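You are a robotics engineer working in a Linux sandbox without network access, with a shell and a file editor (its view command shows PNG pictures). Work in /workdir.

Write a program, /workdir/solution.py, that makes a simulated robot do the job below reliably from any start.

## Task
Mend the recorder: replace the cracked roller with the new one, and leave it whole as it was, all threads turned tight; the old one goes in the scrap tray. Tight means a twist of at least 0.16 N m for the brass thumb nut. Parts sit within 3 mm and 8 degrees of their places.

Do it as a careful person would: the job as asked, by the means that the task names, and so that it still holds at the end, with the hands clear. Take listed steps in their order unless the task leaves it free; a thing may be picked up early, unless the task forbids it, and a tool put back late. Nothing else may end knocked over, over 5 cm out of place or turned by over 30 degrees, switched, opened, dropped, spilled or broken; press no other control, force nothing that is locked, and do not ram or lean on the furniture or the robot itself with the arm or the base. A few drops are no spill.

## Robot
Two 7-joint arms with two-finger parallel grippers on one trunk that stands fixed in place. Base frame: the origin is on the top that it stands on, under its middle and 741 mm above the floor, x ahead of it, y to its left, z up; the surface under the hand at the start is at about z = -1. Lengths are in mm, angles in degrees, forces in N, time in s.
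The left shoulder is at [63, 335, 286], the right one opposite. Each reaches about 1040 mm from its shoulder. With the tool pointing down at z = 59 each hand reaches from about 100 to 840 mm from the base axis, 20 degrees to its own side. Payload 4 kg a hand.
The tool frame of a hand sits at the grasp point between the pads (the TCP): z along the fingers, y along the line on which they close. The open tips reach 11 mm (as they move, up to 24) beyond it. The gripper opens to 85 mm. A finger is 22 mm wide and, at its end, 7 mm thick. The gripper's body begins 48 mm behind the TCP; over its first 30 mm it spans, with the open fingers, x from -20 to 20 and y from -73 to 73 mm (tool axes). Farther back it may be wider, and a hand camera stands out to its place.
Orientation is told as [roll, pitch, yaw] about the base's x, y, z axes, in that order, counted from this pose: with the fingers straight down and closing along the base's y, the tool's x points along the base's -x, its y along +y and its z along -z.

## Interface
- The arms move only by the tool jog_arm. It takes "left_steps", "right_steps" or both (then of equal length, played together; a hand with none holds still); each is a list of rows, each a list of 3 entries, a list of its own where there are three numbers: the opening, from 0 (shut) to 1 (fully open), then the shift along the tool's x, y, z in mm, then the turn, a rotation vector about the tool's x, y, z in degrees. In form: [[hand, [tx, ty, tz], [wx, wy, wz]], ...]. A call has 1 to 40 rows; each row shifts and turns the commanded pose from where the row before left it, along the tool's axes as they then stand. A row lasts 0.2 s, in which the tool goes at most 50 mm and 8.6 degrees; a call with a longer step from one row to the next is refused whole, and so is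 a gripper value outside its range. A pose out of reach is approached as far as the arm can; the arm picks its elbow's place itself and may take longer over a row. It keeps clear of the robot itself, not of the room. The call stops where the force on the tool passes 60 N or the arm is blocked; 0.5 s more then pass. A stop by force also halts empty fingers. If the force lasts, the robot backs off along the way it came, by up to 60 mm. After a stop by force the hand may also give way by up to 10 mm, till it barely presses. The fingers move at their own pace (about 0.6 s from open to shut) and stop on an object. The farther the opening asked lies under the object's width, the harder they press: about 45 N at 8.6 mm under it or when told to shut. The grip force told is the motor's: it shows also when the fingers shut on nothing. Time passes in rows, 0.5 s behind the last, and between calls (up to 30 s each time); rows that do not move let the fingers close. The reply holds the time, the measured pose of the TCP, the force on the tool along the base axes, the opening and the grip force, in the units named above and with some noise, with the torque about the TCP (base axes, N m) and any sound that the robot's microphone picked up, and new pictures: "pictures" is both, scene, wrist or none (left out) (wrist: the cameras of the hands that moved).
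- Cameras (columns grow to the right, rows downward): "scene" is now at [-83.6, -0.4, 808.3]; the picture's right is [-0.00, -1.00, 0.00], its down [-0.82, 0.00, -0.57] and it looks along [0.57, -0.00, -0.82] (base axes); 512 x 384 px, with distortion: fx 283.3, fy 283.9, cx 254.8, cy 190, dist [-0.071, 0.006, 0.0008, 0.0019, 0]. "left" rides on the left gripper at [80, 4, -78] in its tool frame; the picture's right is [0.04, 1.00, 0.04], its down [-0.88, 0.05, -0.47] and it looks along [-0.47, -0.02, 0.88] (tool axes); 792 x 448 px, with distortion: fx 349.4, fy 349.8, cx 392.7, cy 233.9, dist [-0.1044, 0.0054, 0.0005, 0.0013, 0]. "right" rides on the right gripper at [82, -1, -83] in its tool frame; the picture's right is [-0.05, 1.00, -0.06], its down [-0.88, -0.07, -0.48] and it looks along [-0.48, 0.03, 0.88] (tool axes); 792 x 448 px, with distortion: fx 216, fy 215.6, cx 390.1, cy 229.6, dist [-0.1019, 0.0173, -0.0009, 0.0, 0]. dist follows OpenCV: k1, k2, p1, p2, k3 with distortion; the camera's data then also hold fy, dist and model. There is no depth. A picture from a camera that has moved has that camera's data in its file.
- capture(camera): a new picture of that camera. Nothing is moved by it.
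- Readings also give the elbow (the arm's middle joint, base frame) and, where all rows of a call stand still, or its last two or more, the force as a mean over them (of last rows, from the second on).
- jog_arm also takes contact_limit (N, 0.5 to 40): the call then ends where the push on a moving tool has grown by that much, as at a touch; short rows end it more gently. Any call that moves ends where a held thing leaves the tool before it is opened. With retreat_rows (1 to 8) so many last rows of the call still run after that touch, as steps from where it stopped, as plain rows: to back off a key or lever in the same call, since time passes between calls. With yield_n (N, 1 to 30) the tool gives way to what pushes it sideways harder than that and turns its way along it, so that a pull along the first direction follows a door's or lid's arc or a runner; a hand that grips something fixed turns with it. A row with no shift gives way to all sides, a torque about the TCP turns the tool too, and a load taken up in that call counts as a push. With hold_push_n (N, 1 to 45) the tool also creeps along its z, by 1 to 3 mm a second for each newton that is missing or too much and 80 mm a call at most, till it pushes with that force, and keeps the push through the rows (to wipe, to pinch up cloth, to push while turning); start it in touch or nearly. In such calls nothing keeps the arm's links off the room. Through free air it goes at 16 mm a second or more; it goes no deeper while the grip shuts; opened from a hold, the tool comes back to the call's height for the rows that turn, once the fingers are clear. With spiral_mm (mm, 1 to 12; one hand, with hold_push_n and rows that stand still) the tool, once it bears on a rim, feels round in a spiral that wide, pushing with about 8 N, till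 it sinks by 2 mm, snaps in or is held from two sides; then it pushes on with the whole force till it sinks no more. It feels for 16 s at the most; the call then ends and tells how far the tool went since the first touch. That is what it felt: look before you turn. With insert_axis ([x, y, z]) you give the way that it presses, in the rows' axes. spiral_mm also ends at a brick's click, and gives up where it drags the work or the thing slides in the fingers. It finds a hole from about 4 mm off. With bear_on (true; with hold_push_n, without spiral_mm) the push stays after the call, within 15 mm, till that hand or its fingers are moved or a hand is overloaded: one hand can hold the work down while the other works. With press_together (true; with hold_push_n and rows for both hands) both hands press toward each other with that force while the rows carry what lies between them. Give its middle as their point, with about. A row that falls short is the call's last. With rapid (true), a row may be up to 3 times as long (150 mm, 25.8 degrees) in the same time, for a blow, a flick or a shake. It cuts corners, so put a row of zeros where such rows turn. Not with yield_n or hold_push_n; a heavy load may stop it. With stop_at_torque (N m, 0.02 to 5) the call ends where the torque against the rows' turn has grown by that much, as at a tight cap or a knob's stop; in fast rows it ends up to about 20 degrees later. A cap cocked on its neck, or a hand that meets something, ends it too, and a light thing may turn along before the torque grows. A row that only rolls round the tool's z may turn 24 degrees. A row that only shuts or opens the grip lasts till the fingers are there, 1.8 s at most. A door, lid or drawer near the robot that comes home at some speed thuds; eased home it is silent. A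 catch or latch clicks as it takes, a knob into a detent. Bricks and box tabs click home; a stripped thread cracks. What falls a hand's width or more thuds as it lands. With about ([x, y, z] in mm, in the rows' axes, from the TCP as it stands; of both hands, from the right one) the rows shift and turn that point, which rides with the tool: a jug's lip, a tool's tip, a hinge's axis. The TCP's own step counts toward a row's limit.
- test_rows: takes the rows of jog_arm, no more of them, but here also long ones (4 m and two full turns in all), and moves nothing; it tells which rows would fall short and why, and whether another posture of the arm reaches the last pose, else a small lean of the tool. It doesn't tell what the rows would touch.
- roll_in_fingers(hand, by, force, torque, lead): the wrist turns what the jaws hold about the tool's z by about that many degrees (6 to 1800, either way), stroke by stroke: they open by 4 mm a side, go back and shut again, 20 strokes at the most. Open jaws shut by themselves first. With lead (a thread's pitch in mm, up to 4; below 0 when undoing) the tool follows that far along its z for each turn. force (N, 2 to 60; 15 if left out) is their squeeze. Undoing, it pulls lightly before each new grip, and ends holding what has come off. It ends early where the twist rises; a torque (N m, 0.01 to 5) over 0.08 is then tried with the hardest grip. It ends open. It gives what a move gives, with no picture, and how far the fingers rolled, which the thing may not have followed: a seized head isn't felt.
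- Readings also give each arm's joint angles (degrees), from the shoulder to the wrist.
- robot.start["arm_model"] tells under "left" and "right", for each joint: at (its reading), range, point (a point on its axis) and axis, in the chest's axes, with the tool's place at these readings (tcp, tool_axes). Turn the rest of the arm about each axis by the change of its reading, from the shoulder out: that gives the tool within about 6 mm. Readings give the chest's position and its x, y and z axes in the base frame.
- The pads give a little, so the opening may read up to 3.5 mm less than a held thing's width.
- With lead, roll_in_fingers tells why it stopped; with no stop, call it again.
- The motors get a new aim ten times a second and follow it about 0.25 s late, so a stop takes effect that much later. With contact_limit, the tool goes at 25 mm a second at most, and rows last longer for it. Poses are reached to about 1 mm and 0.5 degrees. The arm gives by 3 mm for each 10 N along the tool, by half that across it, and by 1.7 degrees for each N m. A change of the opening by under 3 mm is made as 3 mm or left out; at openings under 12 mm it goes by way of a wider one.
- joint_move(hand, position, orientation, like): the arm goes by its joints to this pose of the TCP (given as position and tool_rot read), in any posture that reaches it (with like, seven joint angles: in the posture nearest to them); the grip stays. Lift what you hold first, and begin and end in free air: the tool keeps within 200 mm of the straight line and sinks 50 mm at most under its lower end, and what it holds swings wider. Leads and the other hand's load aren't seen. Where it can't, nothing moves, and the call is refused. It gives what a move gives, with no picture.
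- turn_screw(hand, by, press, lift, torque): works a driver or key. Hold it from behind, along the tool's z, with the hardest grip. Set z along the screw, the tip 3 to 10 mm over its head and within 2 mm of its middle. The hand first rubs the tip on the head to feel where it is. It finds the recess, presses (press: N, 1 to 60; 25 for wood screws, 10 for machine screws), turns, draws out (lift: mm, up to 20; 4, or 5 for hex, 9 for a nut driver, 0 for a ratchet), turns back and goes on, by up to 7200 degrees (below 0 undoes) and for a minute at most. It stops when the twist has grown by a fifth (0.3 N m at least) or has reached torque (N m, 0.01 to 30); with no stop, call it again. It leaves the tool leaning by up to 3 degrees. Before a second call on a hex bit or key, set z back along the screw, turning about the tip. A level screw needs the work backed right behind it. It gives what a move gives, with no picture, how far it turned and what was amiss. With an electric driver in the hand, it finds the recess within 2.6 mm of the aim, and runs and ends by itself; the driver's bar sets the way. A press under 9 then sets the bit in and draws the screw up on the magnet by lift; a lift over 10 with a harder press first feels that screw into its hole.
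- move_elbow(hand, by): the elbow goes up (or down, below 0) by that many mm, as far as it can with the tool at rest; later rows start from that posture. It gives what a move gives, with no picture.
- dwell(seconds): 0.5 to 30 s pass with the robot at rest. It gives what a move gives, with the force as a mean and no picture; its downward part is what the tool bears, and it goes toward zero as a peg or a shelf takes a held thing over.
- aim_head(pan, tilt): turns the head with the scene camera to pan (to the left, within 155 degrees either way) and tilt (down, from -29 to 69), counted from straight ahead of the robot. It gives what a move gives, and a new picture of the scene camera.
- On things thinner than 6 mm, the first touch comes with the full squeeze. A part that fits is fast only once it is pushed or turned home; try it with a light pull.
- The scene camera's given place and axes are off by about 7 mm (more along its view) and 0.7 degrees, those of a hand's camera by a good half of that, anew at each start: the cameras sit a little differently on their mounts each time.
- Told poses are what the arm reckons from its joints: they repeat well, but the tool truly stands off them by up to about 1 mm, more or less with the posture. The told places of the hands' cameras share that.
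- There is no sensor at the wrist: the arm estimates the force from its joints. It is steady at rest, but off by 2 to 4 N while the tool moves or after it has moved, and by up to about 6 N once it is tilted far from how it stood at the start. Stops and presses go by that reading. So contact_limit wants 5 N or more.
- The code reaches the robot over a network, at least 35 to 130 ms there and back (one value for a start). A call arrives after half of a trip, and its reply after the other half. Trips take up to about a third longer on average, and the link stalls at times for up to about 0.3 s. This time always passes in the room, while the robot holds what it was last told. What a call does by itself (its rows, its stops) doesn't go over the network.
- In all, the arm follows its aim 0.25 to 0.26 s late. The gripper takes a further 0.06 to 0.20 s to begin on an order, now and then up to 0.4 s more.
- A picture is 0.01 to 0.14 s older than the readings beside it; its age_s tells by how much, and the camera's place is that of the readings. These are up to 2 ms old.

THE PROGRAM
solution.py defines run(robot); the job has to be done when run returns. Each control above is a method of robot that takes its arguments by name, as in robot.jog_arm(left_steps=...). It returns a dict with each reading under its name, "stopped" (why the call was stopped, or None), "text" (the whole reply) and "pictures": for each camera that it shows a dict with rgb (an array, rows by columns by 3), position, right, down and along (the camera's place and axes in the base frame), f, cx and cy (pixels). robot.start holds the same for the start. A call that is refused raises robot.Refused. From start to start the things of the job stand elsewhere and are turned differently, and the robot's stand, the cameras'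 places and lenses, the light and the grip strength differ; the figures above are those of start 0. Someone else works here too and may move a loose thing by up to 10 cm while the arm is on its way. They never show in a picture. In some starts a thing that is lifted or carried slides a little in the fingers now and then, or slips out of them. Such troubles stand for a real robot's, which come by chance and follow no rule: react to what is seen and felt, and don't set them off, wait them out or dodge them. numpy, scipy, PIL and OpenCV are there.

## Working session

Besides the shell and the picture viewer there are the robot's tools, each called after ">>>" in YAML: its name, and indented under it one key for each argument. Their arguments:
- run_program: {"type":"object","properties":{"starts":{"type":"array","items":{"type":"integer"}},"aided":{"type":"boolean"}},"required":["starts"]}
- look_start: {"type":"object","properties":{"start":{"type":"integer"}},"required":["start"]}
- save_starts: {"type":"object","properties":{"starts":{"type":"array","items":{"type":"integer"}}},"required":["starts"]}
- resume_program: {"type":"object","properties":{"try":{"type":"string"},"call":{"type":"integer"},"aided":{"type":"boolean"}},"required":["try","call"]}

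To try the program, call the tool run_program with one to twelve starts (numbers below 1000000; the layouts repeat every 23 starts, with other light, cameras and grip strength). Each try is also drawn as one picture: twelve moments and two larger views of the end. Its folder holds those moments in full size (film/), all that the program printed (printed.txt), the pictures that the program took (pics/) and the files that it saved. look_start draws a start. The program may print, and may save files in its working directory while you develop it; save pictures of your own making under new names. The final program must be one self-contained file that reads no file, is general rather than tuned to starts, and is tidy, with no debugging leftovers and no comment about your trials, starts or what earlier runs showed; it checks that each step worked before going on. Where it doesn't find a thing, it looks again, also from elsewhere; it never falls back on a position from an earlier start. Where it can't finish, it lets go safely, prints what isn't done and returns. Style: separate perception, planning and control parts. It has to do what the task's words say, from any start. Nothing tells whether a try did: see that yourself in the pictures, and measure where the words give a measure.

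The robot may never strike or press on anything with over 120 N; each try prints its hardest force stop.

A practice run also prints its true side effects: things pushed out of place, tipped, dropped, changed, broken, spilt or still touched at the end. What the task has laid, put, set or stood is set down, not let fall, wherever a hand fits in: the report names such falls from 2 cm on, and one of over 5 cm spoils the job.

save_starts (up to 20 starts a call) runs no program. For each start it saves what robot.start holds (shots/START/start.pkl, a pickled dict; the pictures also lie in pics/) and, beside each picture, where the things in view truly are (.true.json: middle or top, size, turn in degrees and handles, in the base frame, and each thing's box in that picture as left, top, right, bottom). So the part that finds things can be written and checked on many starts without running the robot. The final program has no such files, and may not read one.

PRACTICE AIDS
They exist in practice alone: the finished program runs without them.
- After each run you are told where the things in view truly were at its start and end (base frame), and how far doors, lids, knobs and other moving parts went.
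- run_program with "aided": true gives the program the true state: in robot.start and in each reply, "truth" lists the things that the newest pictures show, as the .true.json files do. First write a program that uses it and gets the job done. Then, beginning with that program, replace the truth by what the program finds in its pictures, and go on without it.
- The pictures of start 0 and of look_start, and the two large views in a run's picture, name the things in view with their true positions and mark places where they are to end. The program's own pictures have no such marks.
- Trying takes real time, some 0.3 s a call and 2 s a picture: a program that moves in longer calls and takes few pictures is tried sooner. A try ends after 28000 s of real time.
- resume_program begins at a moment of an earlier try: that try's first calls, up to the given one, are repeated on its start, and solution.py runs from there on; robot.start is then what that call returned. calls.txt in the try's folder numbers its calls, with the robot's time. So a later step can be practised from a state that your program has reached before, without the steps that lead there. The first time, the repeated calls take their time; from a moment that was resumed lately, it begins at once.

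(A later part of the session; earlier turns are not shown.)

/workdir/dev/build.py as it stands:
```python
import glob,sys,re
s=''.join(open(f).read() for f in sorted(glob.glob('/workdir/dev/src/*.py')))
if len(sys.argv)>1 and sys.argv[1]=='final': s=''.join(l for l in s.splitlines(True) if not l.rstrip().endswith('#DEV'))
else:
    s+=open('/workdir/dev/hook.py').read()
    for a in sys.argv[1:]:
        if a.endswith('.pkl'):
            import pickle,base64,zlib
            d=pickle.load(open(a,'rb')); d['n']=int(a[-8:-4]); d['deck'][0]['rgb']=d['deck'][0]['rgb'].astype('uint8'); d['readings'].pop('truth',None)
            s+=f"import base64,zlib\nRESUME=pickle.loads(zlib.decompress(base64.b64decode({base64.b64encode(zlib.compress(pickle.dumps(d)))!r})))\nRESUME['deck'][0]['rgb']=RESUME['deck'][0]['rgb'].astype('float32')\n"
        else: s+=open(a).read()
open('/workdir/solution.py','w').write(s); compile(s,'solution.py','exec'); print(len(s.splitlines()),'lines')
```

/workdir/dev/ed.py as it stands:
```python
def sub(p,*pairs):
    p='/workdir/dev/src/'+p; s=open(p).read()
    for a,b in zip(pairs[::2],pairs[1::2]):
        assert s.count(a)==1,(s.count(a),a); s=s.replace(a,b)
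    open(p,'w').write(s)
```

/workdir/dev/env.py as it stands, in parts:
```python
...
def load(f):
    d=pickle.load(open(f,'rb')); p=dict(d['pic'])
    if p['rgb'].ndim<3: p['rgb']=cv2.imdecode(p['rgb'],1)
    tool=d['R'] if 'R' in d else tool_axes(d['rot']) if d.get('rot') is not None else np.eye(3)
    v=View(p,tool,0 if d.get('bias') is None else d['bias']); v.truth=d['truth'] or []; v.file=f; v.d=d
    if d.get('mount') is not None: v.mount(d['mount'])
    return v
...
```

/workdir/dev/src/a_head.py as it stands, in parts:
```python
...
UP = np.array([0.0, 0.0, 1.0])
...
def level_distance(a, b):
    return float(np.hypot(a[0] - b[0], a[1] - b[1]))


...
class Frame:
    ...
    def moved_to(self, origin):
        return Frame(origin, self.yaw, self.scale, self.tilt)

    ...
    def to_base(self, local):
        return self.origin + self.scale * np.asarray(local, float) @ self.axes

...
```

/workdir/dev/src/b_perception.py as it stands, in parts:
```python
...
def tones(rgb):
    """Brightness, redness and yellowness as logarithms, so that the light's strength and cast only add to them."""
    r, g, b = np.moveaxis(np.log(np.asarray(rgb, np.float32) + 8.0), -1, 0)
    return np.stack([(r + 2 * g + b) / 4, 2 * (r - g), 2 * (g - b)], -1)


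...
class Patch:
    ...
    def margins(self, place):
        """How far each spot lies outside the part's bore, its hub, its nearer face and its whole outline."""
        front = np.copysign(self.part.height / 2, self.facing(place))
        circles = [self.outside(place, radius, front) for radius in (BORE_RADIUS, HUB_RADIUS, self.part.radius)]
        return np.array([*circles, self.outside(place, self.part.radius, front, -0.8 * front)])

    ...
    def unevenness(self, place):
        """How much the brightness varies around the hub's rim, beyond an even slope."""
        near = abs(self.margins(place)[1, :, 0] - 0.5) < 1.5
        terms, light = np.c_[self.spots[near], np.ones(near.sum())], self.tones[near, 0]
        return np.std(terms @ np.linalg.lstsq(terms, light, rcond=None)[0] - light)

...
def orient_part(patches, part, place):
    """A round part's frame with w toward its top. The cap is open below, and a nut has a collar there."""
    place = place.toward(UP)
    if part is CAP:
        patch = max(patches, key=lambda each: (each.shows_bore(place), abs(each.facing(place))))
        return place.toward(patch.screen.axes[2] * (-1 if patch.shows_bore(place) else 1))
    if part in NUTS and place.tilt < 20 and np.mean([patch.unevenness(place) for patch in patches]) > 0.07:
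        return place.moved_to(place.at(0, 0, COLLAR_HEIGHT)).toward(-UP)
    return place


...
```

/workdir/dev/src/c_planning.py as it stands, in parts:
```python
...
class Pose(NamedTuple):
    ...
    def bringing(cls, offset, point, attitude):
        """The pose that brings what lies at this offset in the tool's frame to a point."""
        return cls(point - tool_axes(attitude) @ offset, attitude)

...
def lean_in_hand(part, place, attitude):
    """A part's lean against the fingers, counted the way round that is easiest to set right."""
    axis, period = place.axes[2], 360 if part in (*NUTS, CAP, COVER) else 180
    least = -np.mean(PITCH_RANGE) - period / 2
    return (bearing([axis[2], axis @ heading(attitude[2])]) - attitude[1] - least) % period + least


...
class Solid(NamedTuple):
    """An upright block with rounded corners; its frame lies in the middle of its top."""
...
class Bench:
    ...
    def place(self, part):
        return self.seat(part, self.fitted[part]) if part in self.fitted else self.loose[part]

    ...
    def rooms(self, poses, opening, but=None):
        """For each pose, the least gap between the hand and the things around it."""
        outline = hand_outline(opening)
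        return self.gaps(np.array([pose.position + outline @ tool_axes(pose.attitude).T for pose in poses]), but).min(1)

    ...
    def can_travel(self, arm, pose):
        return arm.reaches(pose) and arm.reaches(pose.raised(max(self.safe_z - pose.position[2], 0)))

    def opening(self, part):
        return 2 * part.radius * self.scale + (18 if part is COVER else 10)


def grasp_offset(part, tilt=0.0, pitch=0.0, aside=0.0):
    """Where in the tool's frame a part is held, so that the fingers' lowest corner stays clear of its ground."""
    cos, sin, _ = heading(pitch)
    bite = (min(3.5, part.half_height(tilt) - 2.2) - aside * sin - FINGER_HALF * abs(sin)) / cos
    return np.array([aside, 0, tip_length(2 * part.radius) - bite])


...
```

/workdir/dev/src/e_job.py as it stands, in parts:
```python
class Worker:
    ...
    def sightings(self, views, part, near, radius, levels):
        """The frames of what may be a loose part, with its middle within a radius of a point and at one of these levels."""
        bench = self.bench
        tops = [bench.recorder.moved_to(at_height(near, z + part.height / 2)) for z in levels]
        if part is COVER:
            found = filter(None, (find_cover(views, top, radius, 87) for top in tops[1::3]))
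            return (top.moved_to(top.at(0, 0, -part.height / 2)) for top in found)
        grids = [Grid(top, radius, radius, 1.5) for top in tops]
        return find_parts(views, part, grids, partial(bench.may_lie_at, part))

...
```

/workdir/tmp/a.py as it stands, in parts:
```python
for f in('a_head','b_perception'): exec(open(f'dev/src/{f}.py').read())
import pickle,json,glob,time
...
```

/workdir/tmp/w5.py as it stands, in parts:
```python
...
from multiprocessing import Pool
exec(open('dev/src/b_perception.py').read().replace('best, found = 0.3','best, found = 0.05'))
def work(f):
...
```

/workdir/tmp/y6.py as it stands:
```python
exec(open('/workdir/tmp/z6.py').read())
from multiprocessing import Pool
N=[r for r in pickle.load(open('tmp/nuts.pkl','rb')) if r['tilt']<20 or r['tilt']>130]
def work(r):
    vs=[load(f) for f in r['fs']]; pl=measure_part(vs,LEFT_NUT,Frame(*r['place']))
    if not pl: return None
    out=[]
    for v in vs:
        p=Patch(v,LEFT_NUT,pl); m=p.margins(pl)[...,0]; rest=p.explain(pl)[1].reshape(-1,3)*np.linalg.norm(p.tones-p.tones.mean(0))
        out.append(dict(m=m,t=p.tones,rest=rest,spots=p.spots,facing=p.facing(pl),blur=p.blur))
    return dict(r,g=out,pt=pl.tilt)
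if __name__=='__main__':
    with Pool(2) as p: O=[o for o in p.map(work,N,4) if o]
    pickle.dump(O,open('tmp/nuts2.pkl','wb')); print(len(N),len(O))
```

```bash
cd /workdir && cat > tmp/y7.py <<'E'
import pickle,numpy as np
np.set_printoptions(precision=3,suppress=True,linewidth=200)
O=pickle.load(open('/workdir/tmp/nuts2.pkl','rb'))
def wrap(a): return (a+180)%360-180
def rough(g,a,b,mode):
    k=(g['m'][1]>a)&(g['m'][1]<b); y=g['t'][k,0]; s=g['spots'][k]
    s=s-s.mean(0)
    if mode=='sec':
        A=np.maximum(1-abs(wrap(np.degrees(np.arctan2(s[:,1],s[:,0]))[:,None]-np.arange(0,360,20)))/20,0)
    else:
        A=np.array([s[:,0]**i*s[:,1]**j for i in range(mode+1) for j in range(mode+1-i)]).T
    return (y-A@np.linalg.lstsq(A,y,rcond=None)[0]).std()
for a,b in ((-1,2),(-1,3),(-.5,2.5),(-.5,3.5),(0,3)):
  for mode in (1,2,3,'sec'):
    for name,f in (('mean',np.mean),('min',np.min),('max',np.max)):
        X={s:np.array([f([rough(g,a,b,mode) for g in sorted(r['g'],key=lambda g:-abs(g['facing']))]) for r in O if (r['tilt']>90)==s and r['pt']<20]) for s in (False,True)}
        print(a,b,mode,name,np.percentile(X[False],[50,95,99,100]),np.percentile(X[True],[0,5,50]), round(X[True].min()/X[False].max(),2))
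E
python tmp/y7.py
```

```text
-1 2 1 mean [0.026 0.036 0.046 0.063] [0.068 0.068 0.068] 1.08
-1 2 1 min [0.02  0.031 0.036 0.045] [0.049 0.049 0.049] 1.09
-1 2 1 max [0.031 0.048 0.055 0.097] [0.087 0.087 0.087] 0.9
-1 2 2 mean [0.02  0.03  0.036 0.05 ] [0.061 0.061 0.061] 1.21
-1 2 2 min [0.015 0.024 0.028 0.041] [0.049 0.049 0.049] 1.19
-1 2 2 max [0.026 0.041 0.048 0.077] [0.073 0.073 0.073] 0.94
-1 2 3 mean [0.017 0.027 0.031 0.045] [0.054 0.054 0.054] 1.22
-1 2 3 min [0.011 0.019 0.021 0.023] [0.041 0.041 0.041] 1.76
-1 2 3 max [0.023 0.037 0.047 0.07 ] [0.068 0.068 0.068] 0.97
-1 2 sec mean [0.019 0.029 0.035 0.049] [0.055 0.055 0.055] 1.13
-1 2 sec min [0.015 0.021 0.024 0.026] [0.043 0.043 0.043] 1.68
-1 2 sec max [0.022 0.037 0.051 0.077] [0.067 0.067 0.067] 0.87
-1 3 1 mean [0.028 0.038 0.048 0.068] [0.067 0.067 0.067] 0.98
-1 3 1 min [0.022 0.032 0.037 0.048] [0.054 0.054 0.054] 1.14
-1 3 1 max [0.033 0.049 0.055 0.107] [0.08 0.08 0.08] 0.75
-1 3 2 mean [0.022 0.032 0.036 0.056] [0.06 0.06 0.06] 1.06
-1 3 2 min [0.017 0.026 0.031 0.04 ] [0.047 0.047 0.047] 1.18
-1 3 2 max [0.027 0.042 0.049 0.087] [0.073 0.073 0.073] 0.84
-1 3 3 mean [0.018 0.027 0.031 0.046] [0.057 0.057 0.057] 1.24
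-1 3 3 min [0.012 0.019 0.023 0.025] [0.041 0.041 0.041] 1.63
-1 3 3 max [0.024 0.038 0.043 0.07 ] [0.072 0.072 0.072] 1.03
-1 3 sec mean [0.021 0.03  0.035 0.052] [0.059 0.059 0.059] 1.14
-1 3 sec min [0.018 0.025 0.028 0.029] [0.051 0.051 0.051] 1.74
-1 3 sec max [0.025 0.038 0.05  0.084] [0.068 0.068 0.068] 0.81
-0.5 2.5 1 mean [0.025 0.035 0.039 0.054] [0.065 0.065 0.065] 1.2
-0.5 2.5 1 min [0.02  0.029 0.034 0.044] [0.053 0.053 0.053] 1.2
-0.5 2.5 1 max [0.03  0.045 0.05  0.081] [0.078 0.078 0.078] 0.96
-0.5 2.5 2 mean [0.019 0.028 0.032 0.043] [0.058 0.058 0.058] 1.34
-0.5 2.5 2 min [0.015 0.023 0.026 0.029] [0.043 0.043 0.043] 1.51
-0.5 2.5 2 max [0.023 0.037 0.043 0.064] [0.072 0.072 0.072] 1.13
-0.5 2.5 3 mean [0.015 0.024 0.027 0.033] [0.055 0.055 0.055] 1.65
-0.5 2.5 3 min [0.011 0.018 0.02  0.023] [0.037 0.037 0.037] 1.63
-0.5 2.5 3 max [0.019 0.032 0.037 0.047] [0.072 0.072 0.072] 1.54
-0.5 2.5 sec mean [0.017 0.025 0.027 0.032] [0.052 0.052 0.052] 1.61
-0.5 2.5 sec min [0.014 0.021 0.022 0.025] [0.049 0.049 0.049] 1.94
-0.5 2.5 sec max [0.02  0.032 0.034 0.046] [0.055 0.055 0.055] 1.19
-0.5 3.5 1 mean [0.029 0.039 0.047 0.076] [0.067 0.067 0.067] 0.89
-0.5 3.5 1 min [0.022 0.033 0.042 0.052] [0.054 0.054 0.054] 1.05
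-0.5 3.5 1 max [0.033 0.05  0.056 0.122] [0.081 0.081 0.081] 0.67
-0.5 3.5 2 mean [0.022 0.032 0.039 0.058] [0.058 0.058 0.058] 1.01
-0.5 3.5 2 min [0.017 0.026 0.032 0.037] [0.038 0.038 0.038] 1.03
-0.5 3.5 2 max [0.027 0.043 0.049 0.089] [0.078 0.078 0.078] 0.88
-0.5 3.5 3 mean [0.017 0.026 0.031 0.041] [0.052 0.052 0.052] 1.27
-0.5 3.5 3 min [0.012 0.019 0.022 0.028] [0.034 0.034 0.034] 1.24
-0.5 3.5 3 max [0.022 0.036 0.041 0.061] [0.069 0.069 0.069] 1.14
-0.5 3.5 sec mean [0.021 0.03  0.036 0.056] [0.061 0.061 0.061] 1.08
-0.5 3.5 sec min [0.017 0.024 0.028 0.029] [0.051 0.051 0.051] 1.75
-0.5 3.5 sec max [0.025 0.039 0.055 0.093] [0.071 0.071 0.071] 0.76
0 3 1 mean [0.026 0.037 0.041 0.062] [0.062 0.062 0.062] 1.01
0 3 1 min [0.02  0.031 0.035 0.045] [0.054 0.054 0.054] 1.19
0 3 1 max [0.03  0.048 0.052 0.096] [0.07 0.07 0.07] 0.73
0 3 2 mean [0.019 0.028 0.033 0.048] [0.05 0.05 0.05] 1.04
0 3 2 min [0.015 0.023 0.027 0.03 ] [0.031 0.031 0.031] 1.02
0 3 2 max [0.023 0.038 0.046 0.072] [0.07 0.07 0.07] 0.96
0 3 3 mean [0.015 0.024 0.027 0.034] [0.046 0.046 0.046] 1.36
0 3 3 min [0.011 0.018 0.02  0.023] [0.026 0.026 0.026] 1.12
0 3 3 max [0.02  0.034 0.038 0.048] [0.065 0.065 0.065] 1.37
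0 3 sec mean [0.017 0.025 0.027 0.037] [0.053 0.053 0.053] 1.45
0 3 sec min [0.014 0.021 0.022 0.024] [0.051 0.051 0.051] 2.12
0 3 sec max [0.02  0.032 0.035 0.056] [0.055 0.055 0.055] 0.99
```

```bash
cd /workdir && sed -i 's/^def work(r):/def orient_part(patches,part,place): return place.toward(UP)\ndef work(r):/' tmp/y6.py && python tmp/y6.py && python tmp/y7.py | grep -v max
```

```text
455 455
-1 2 1 mean [0.027 0.04  0.11  0.137] [0.068 0.089 0.145] 0.5
-1 2 1 min [0.02  0.032 0.087 0.124] [0.045 0.051 0.093] 0.36
-1 2 2 mean [0.021 0.032 0.075 0.092] [0.061 0.072 0.13 ] 0.66
-1 2 2 min [0.015 0.025 0.057 0.081] [0.043 0.046 0.088] 0.53
-1 2 3 mean [0.017 0.028 0.05  0.058] [0.054 0.059 0.112] 0.93
-1 2 3 min [0.011 0.02  0.039 0.049] [0.039 0.041 0.08 ] 0.81
-1 2 sec mean [0.019 0.03  0.039 0.049] [0.046 0.07  0.116] 0.95
-1 2 sec min [0.016 0.022 0.026 0.03 ] [0.037 0.043 0.085] 1.23
-1 3 1 mean [0.028 0.04  0.11  0.141] [0.067 0.087 0.135] 0.48
-1 3 1 min [0.022 0.034 0.093 0.123] [0.046 0.054 0.09 ] 0.38
-1 3 2 mean [0.022 0.034 0.081 0.097] [0.06  0.076 0.12 ] 0.62
-1 3 2 min [0.017 0.027 0.063 0.092] [0.041 0.047 0.079] 0.45
-1 3 3 mean [0.018 0.028 0.055 0.065] [0.055 0.068 0.114] 0.85
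-1 3 3 min [0.012 0.021 0.045 0.06 ] [0.04  0.042 0.077] 0.67
-1 3 sec mean [0.021 0.032 0.04  0.052] [0.057 0.076 0.121] 1.1
-1 3 sec min [0.018 0.026 0.031 0.033] [0.042 0.051 0.087] 1.28
-0.5 2.5 1 mean [0.026 0.037 0.109 0.142] [0.065 0.085 0.137] 0.46
-0.5 2.5 1 min [0.02  0.031 0.09  0.12 ] [0.047 0.053 0.092] 0.39
-0.5 2.5 2 mean [0.019 0.03  0.076 0.092] [0.058 0.07  0.121] 0.63
-0.5 2.5 2 min [0.015 0.025 0.055 0.084] [0.041 0.044 0.079] 0.49
-0.5 2.5 3 mean [0.015 0.026 0.048 0.061] [0.053 0.06  0.108] 0.87
-0.5 2.5 3 min [0.011 0.019 0.036 0.054] [0.037 0.041 0.076] 0.69
-0.5 2.5 sec mean [0.017 0.026 0.029 0.033] [0.046 0.067 0.115] 1.39
-0.5 2.5 sec min [0.014 0.021 0.023 0.026] [0.036 0.048 0.085] 1.38
-0.5 3.5 1 mean [0.029 0.043 0.11  0.143] [0.067 0.085 0.126] 0.47
-0.5 3.5 1 min [0.023 0.035 0.088 0.124] [0.046 0.054 0.09 ] 0.37
-0.5 3.5 2 mean [0.022 0.035 0.079 0.098] [0.058 0.073 0.109] 0.59
-0.5 3.5 2 min [0.017 0.028 0.057 0.09 ] [0.037 0.039 0.072] 0.41
-0.5 3.5 3 mean [0.018 0.028 0.053 0.068] [0.052 0.064 0.103] 0.76
-0.5 3.5 3 min [0.012 0.021 0.04  0.061] [0.034 0.037 0.068] 0.56
-0.5 3.5 sec mean [0.021 0.032 0.038 0.056] [0.061 0.071 0.115] 1.08
-0.5 3.5 sec min [0.017 0.026 0.029 0.032] [0.043 0.048 0.087] 1.34
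0 3 1 mean [0.026 0.039 0.107 0.144] [0.062 0.079 0.124] 0.43
0 3 1 min [0.021 0.032 0.086 0.123] [0.049 0.054 0.091] 0.4
0 3 2 mean [0.019 0.031 0.075 0.097] [0.05  0.065 0.102] 0.52
0 3 2 min [0.015 0.025 0.052 0.082] [0.031 0.038 0.067] 0.38
0 3 3 mean [0.016 0.026 0.048 0.064] [0.046 0.054 0.094] 0.72
0 3 3 min [0.011 0.019 0.033 0.055] [0.026 0.032 0.063] 0.47
0 3 sec mean [0.017 0.026 0.029 0.037] [0.051 0.064 0.108] 1.4
0 3 sec min [0.014 0.021 0.023 0.025] [0.04  0.045 0.083] 1.64
```

```bash
cd /workdir && sed 's/    s=s-s.mean(0)//' tmp/y7.py > tmp/y8.py && python tmp/y8.py | grep sec
```

```text
-1 2 sec mean [0.02  0.03  0.04  0.051] [0.049 0.071 0.12 ] 0.97
-1 2 sec min [0.016 0.023 0.026 0.032] [0.037 0.045 0.086] 1.18
-1 2 sec max [0.022 0.042 0.059 0.079] [0.051 0.082 0.152] 0.65
-1 3 sec mean [0.022 0.032 0.041 0.053] [0.059 0.079 0.123] 1.11
-1 3 sec min [0.018 0.026 0.032 0.035] [0.042 0.05  0.086] 1.21
-1 3 sec max [0.026 0.042 0.062 0.085] [0.06  0.086 0.154] 0.7
-0.5 2.5 sec mean [0.017 0.026 0.032 0.041] [0.049 0.067 0.115] 1.19
-0.5 2.5 sec min [0.015 0.022 0.025 0.028] [0.04  0.048 0.085] 1.42
-0.5 2.5 sec max [0.02  0.033 0.041 0.057] [0.055 0.077 0.145] 0.97
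-0.5 3.5 sec mean [0.021 0.032 0.041 0.058] [0.063 0.072 0.114] 1.07
-0.5 3.5 sec min [0.017 0.026 0.03  0.034] [0.042 0.048 0.087] 1.23
-0.5 3.5 sec max [0.025 0.042 0.058 0.097] [0.065 0.083 0.142] 0.67
0 3 sec mean [0.017 0.026 0.031 0.043] [0.052 0.064 0.106] 1.21
0 3 sec min [0.014 0.022 0.024 0.028] [0.04  0.045 0.083] 1.41
0 3 sec max [0.021 0.033 0.042 0.06 ] [0.056 0.074 0.132] 0.93
```

```bash
cd /workdir && cat dev/ed.py && python - <<'E'
exec(open('dev/ed.py').read())
sub('b_perception.py','''        """How much the brightness varies around the hub's rim, beyond an even slope."""
        near = abs(self.margins(place)[1, :, 0] - 0.5) < 1.5
        terms, light = np.c_[self.spots[near], np.ones(near.sum())], self.tones[near, 0]
''','''        """How much the brightness varies from the hub's rim outward."""
        near = abs(self.margins(place)[1, :, 0] - 1.5) < 1.5
        terms, light = self.sectors[near], self.tones[near, 0]
''','for patch in patches]) > 0.07:','for patch in patches]) > 0.05:')
E
cat dev/exp_drop4.py; cat dev/hook.py | head -150
```

```text
def sub(p,*pairs):
    p='/workdir/dev/src/'+p; s=open(p).read()
    for a,b in zip(pairs[::2],pairs[1::2]):
        assert s.count(a)==1,(s.count(a),a); s=s.replace(a,b)
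    open(p,'w').write(s)
def EDIT(rep,steps):
    rng=np.random.default_rng(int(abs(rep.left.position).sum()*10)+SEED); lost=set(); out=open('drops.txt','w')
    def say(*a): print(*a,end=' ',file=out,flush=True)
    inspect0=rep.inspect; where={}
    def inspect(hand,part,guess):
        old=rep.bench.loose.get(part); ok=inspect0(hand,part,guess)
        if ok:
            pl=rep.bench.loose[part]; t=DEV.true(part,pl.origin)
            if not t or np.linalg.norm(t['centre']-pl.origin)>12:
                say('FALSEPOS',DEV.n); old and rep.bench.note_loose(part,old); return False
            say(f't{pl.tilt:.0f}/{t["tilt"]}')
        return ok
    def cycle(part):
        b=rep.bench
        if part in lost: return
        say('\n',DEV.n,part.name); state={'drop':True}
        def step(part):
            start=b.place(part).origin; seat=b.seat(part).origin
            h=rep.fetch(part,seat)
            if state['drop']:
                state['drop']=False; h.rise_to(b.safe_z); k=rng.uniform(0.05,0.5); goal=at_height(seat,b.safe_z); p0=h.position
                if rng.random()<.5: h.move(goal,seat_attitude(b,part)); goal,p0,k=p0,goal,1-k
                d=(goal-p0)*k; n=int(np.linalg.norm(d)/30)+1; rows=[h.row(h.axes.T@d/n) for _ in range(n)]
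                h.load=None; h.opening=h.width+5
                for r in rows[-2:]: r[0]=h.opening/85
                h.jog(rows); pos=h.position; h.grip(85); h.shift(60*UP); h.look(); t=DEV.true(part,at_height(pos,b.mat_z))
                say('@',t and b.recorder.to_local(t['centre']).round().astype(int),t and t['tilt'],'d',t and round(level_distance(t['centre'],pos))); where[part]=t
                raise Slip(pos)
            h.look(); t=DEV.true(part,h.position); say('HELD',(h.axes.T@(np.array(t['centre'])-h.position)-h.load.offset).round(1),t['tilt']); rep.park(h)
        try: rep.persist(step,part)
        except Trouble as e:
            say('LOST',DEV.n,str(e)[-24:]); lost.add(part); rep.give_up()
            if where.get(part): b.note_loose(part,b.recorder.moved_to(where[part]['centre']))
    def on():
        rep.inspect=inspect; sb=DEV.setback
        def setback(e):
            sb(e)
            if not isinstance(e,Slip): say(f'SB{DEV.n}:',str(e)[-22:])
        DEV.setback=setback; s0=rep.search
    def rounds(*parts):
        def drops():
            for p in parts: cycle(p)
        return (drops,)
    def need(*parts):
        def check():
            if any(p in lost and rep.bench.place(p).origin[2]>rep.bench.level(-15) for p in parts): raise Trouble('experiment over')
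        return (check,)
    return [*steps[:4],(on,),rounds(*NUTS*5),steps[-1]]
SEED=3


import pickle, time, traceback
DEBUG={'tried':[]}; RESUME=None
def EDIT(rep,steps): return steps
def thaw(d):
    P={p.name:p for p in (*NUTS,COVER,CAP,SPACER,OLD_ROLLER,NEW_ROLLER)}; fr=lambda x:x and Frame(*x)
    b=Bench(fr(d['recorder'])); b.fitted={P[n]:(d['fitted'][n] if isinstance(d['fitted'],dict) else 0.) for n in d['fitted']}; b.loose={P[n]:fr(x) for n,x in d['loose'].items() if n in P}; b.tray=fr(d['tray']); b.block=fr(d['block']); b.bare=d.get('bare',b.bare); b.mat.frame=fr(d['mat'])
    return b
class Spy:
    """development only: counts calls, keeps pictures with the truth"""
    def attach(s,robot,n0=0):
        np.set_printoptions(precision=2,suppress=True,linewidth=200)
        s._r=robot; s.start=robot.start; s.Refused=robot.Refused; s.n=n0; s.truth=[]; s.t=0; s.log=open('trace.txt','w'); s.notes=open('notes.txt','w'); s.repair=None; s.seen={}
        if RESUME: s.start={**RESUME['readings'],**s.start}; s.n=RESUME['n']
        s.last=dict(s.start)
        return s
    def p(s,*a): print(s.n,round(s.t),*a,file=s.notes,flush=True)
    def true(s,part,near):
        name={'cover':'head cover','cap':'roller cap','spacer':'roller spacer','left nut':'brass thumb nut','right nut':'brass thumb nut'}.get(part.name,part.name)
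        return min([t for t in s.truth or [] if t['name']==name],key=lambda t:np.linalg.norm(np.array(t['centre'])-near),default=None)
    def top(s,t): return np.array([*t['centre'][:2],t['foot_top_z'][1]])
    def frame(s,what,F,*a):
        t=s.true(COVER,F.origin)
        s.p(what,F.origin,round(F.yaw,2),round(F.scale,3),t and (s.top(t),t['yaw']),*a)
    def follow(s,found,guess):
        if not found or level_distance(found.origin,guess.origin)>0.5 or abs(found.yaw-guess.yaw)>.3: s.p('follow',found and (found.origin-guess.origin,round(found.yaw-guess.yaw,2)))
    def slabs(s,b):
        t=[t for t in s.truth or [] if t['name']=='scrap tray']
        now=(b.tray and b.tray.origin[:2],b.block and b.block.origin[:2]); old=s.seen.get('slabs',(None,None)); s.seen['slabs']=now
        if any((x is None)!=(y is None) or x is not None and level_distance(x,y)>4 for x,y in zip(now,old)): s.p('slabs',b.tray and (b.tray.origin[:2],b.tray.yaw),t and (t[0]['centre'],t[0]['yaw']),b.block and b.recorder.to_local(b.block.origin)[:2])
    def found(s,what,part,place,near):
        t=s.true(part,place.origin if place else near); b=s.repair.bench
        s.p(what,part.name,place and (b.recorder.to_local(place.origin).round(),round(place.tilt)),t and ('true',place.origin-t['centre'] if place else b.recorder.to_local(t['centre']).round(),t['tilt']),
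            *(() if part is COVER else (len(DEBUG['tried']),)))
        if part is not COVER and not place and what!='search':
            for x in DEBUG['tried'][:1]: s.p('   ',round(x[0],2),x[2].origin,round(x[2].tilt),*x[3])
    def snap(s,h):
        if s.truth: h.look()
    def held(s,what,h):
        s.snap(h); part=h.load.part; t=s.true(part,h.position)
        s.p(what,part.name,h.side[0],'w',h.width,h.load.offset,round(h.load.lean),t and (h.axes.T@(np.array(t['centre'])-h.position)-h.load.offset,t['tilt']))
    def felt(s,part,touched,rise,b):
        t=s.true(part,b.seat(part).origin); s.p('felt',part.name,touched,round(rise,1),t and (t['centre']-b.seat(part).origin,t['tilt']))
    def setback(s,e): s.p('SETBACK',repr(e),'>'.join(x.name for x in traceback.extract_tb(e.__traceback__)))
    def mark(s,rep,steps):
        s.p('==',15-len(steps),steps[0][0].__name__,*[p.name for p in steps[0][1:]])
        if rep.bench: pickle.dump(dict(s.freeze(rep),left=len(steps),deck=(rep.first_deck[0].__dict__,s.fr(rep.first_deck[1])),readings={k:v for k,v in s.last.items() if k!='pictures'},arms=[h.arm.camera for h in rep.hands],openings=[h.opening for h in rep.hands]),open(f'state{s.n:04d}.pkl','wb'))
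    def fr(s,F): return F and (F.origin.tolist(),F.yaw,F.scale,F.tilt)
    def freeze(s,rep):
        b=rep.bench; fr=s.fr
        return dict(recorder=fr(b.recorder),fitted={p.name:r for p,r in b.fitted.items()},loose={p.name:fr(F) for p,F in b.loose.items()},tray=fr(b.tray),block=fr(b.block),bare=b.bare,mat=fr(b.mat.frame),hands=[(h.mount,h.bias) for h in rep.hands])
    def resume(s,rep,steps):
        s.repair=rep
        if RESUME:
            d=RESUME; rep.bench=thaw(d); v=View.__new__(View); v.__dict__=d['deck'][0]; rep.first_deck=v,Frame(*d['deck'][1])
            for h,(m,b),c,o in zip(rep.hands,d['hands'],d['arms'],d['openings']): h.mount,h.bias,h.arm.camera,h.opening=m,b,c,o
            steps=steps[-d['left']:]
        return EDIT(rep,steps)
    def post_mortem(s):
        s.p('FAILED',[x.name for x in traceback.extract_tb(__import__('sys').exc_info()[2])])
        for h in s.repair.hands: h.look()
        s.capture(camera='scene')
    def __getattr__(s,name):
        f=getattr(s._r,name)
        def call(**k):
            s.n+=1
            try: r=f(**k)
            except Exception as e:
                print(s.n,name,'REFUSED',e,file=s.log,flush=True); raise
            s.last.update(r); s.t=s.last['time_s']
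            side=k.get('hand') or ('left' if 'left_steps' in k else 'right' if 'right_steps' in k else None)
            where='>'.join(x.name for x in traceback.extract_stack()[:-1] if x.name not in('run','<module>','jog','<lambda>','main','_run','mend','shift','persist','<listcomp>','_run_module_as_main','_run_code'))[-60:]
            if side:
                g=lambda n:r.get(side+'_'+n)
                extra=[l for l in r['text'].split('\n') if not l.startswith(('left_','right_','chest','head ','time')) and 'joints allow' not in l]
                extra=[e.replace('the force on the tool changed by as much as was asked','TOUCH').split('; the commanded')[0][:140] for e in extra]
                print(s.n,s.t,where,side[0],g('position'),g('tool_rot'),'F',g('wrist_force'),'T',g('torque')[2],'w',g('grip_width'),g('grasp_force'),'q',[round(x) for x in g('joint angles')],'ez',round(g('elbow')[2]),extra or '',file=s.log,flush=True)
                for e in extra:
                    if 'TOUCH' not in e and 'stops so far' not in e: s.p('  !',where,e)
            else: print(s.n,s.t,where,name,k,file=s.log,flush=True)
            for c,p in (r.get('pictures') or {}).items():
                p=dict(p); p['rgb']=cv2.imencode('.png',np.asarray(p['rgb']))[1]
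                h=s.repair and {h.side:h for h in s.repair.hands}.get(c)
                pickle.dump({'pic':p,'truth':r.get('truth'),'p':s.last.get(c+'_position'),'rot':s.last.get(c+'_tool_rot'),'w':s.last.get(c+'_grip_width'),'where':where,'mount':h and h.mount,'bias':h and h.bias,
                             'state':s.repair and s.repair.bench and {k:v for k,v in s.freeze(s.repair).items() if k!='bare'}},open(f'v{s.n:04d}_{c}.pkl','wb'))
                s.truth=r.get('truth')
            return r
        return call
DEV=Spy()
```

```bash
cd /workdir && python - <<'E'
import re
for f in ['a_head','b_perception','c_planning','d_control','e_job']:
    s=open(f'dev/src/{f}.py').read()
    print(f,repr(s[:12]),repr(s[-12:]))
E
python dev/build.py final && awk 'length>120{print FILENAME":"NR": "length": "$0}' solution.py; python -m pyflakes solution.py; python -m pycodestyle --max-line-length=120 solution.py | head -30; grep -n "DEV\|DEBUG" solution.py
```

```text
a_head '"""Replaces ' '11.25)])\n\n\n\n'
b_perception '# ==========' 'points())\n\n\n'
c_planning '# ==========' 'turn None\n\n\n'
d_control '# ==========' '(torques)\n\n\n'
e_job 'class Worker' 'bot).mend()\n'
1586 lines
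solution.py:718: 126:         """Whether a part is at the height of one that stands on the mat; with more doubt where it could lean on something."""
solution.py:728: 122:         solids = [Solid(frame.moved_to(frame.to_base(top)), *shape) for frame, shapes in things for top, *shape in shapes]
solution.py:747: 124:         """Whether a round part can have its middle at these points: on something that bears it, and in no other's place."""
solution.py:786: 122:     missed = np.array([yaw for position, (*_, yaw) in bench.missed_grasps if level_distance(position, place.origin) < 15])
solution.py:794: 122:         offset, lean = grasp_offset(part, place.tilt, attitude[1], aside) + lift * UP, lean_in_hand(part, place, attitude)
solution.py:822: 121:             if all(bench.can_travel(arm, pose) for pose in poses) and bench.rooms(poses, bench.opening(part)).min() > 10:
solution.py:1183: 124:         """The frames of what may be a loose part, with its middle within a radius of a point and at one of these levels."""
python3.13: No module named pyflakes
python3.13: No module named pycodestyle
```

```bash
cd /workdir && python - <<'E'
exec(open('dev/ed.py').read())
sub('a_head.py','11.25)])\n\n\n\n','11.25)])\n\n\n')
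sub('c_planning.py','''"""Whether a part is at the height of one that stands on the mat; with more doubt where it could lean on something."""''',
'''"""Whether a part stands flat on the mat, by its height; judged strictly where it could lean on something."""''',
'''        solids = [Solid(frame.moved_to(frame.to_base(top)), *shape) for frame, shapes in things for top, *shape in shapes]
''','''        solids = [Solid(frame.moved_to(frame.to_base(top)), *shape)
                  for frame, shapes in things for top, *shape in shapes]
''',
'''"""Whether a round part can have its middle at these points: on something that bears it, and in no other's place."""''',
'''"""Whether a round part can have its middle at these points: borne by something, and in no other's place."""''',
'''    missed = np.array([yaw for position, (*_, yaw) in bench.missed_grasps if level_distance(position, place.origin) < 15])
''','''    missed = np.array([yaw for spot, (*_, yaw) in bench.missed_grasps if level_distance(spot, place.origin) < 15])
''',
'''        offset, lean = grasp_offset(part, place.tilt, attitude[1], aside) + lift * UP, lean_in_hand(part, place, attitude)
        pose = Pose.bringing(offset, place.origin, attitude)
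''','''        offset = grasp_offset(part, place.tilt, attitude[1], aside) + lift * UP
        pose, lean = Pose.bringing(offset, place.origin, attitude), lean_in_hand(part, place, attitude)
''',
'''            if all(bench.can_travel(arm, pose) for pose in poses) and bench.rooms(poses, bench.opening(part)).min() > 10:
''','''            reached = all(bench.can_travel(arm, pose) for pose in poses)
            if reached and bench.rooms(poses, bench.opening(part)).min() > 10:
''')
sub('e_job.py','''"""The frames of what may be a loose part, with its middle within a radius of a point and at one of these levels."""''',
'''"""The frames of what may be a loose part, with its middle near a point and at one of these levels."""''')
E
python dev/build.py final && awk 'length>120{print FILENAME":"NR": "length": "$0}' solution.py
python - <<'E'
import ast,re,collections
s=open('/workdir/solution.py').read(); t=ast.parse(s)
names=set()
for n in ast.walk(t):
    if isinstance(n,(ast.FunctionDef,ast.ClassDef)): names.add(n.name)
    elif isinstance(n,ast.Name) and isinstance(n.ctx,ast.Store): names.add(n.id)
    elif isinstance(n,ast.alias): names.add(n.asname or n.name)
    elif isinstance(n,ast.Attribute) and isinstance(n.ctx,ast.Store): names.add(n.attr)
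    elif isinstance(n,ast.arg): names.add(n.arg)
print([n for n in names if len(re.findall(r'\b'+n+r'\b',s))<2])
for f in ast.walk(t):
    if isinstance(f,ast.FunctionDef):
        st={n.id for n in ast.walk(f) if isinstance(n,ast.Name) and isinstance(n.ctx,ast.Store)}|{a.arg for a in ast.walk(f.args) if isinstance(a,ast.arg)}
        ld={n.id for n in ast.walk(f) if isinstance(n,ast.Name) and isinstance(n.ctx,ast.Load)}
        if st-ld-{'_','self'}: print(f.name,st-ld)
E
cp -r dev/src dev/src_v4; df -h /workdir | tail -1; du -sh runs
```

```text
1587 lines
[]
/dev/vda        252G   20G   62G  25% /
19G	runs
```

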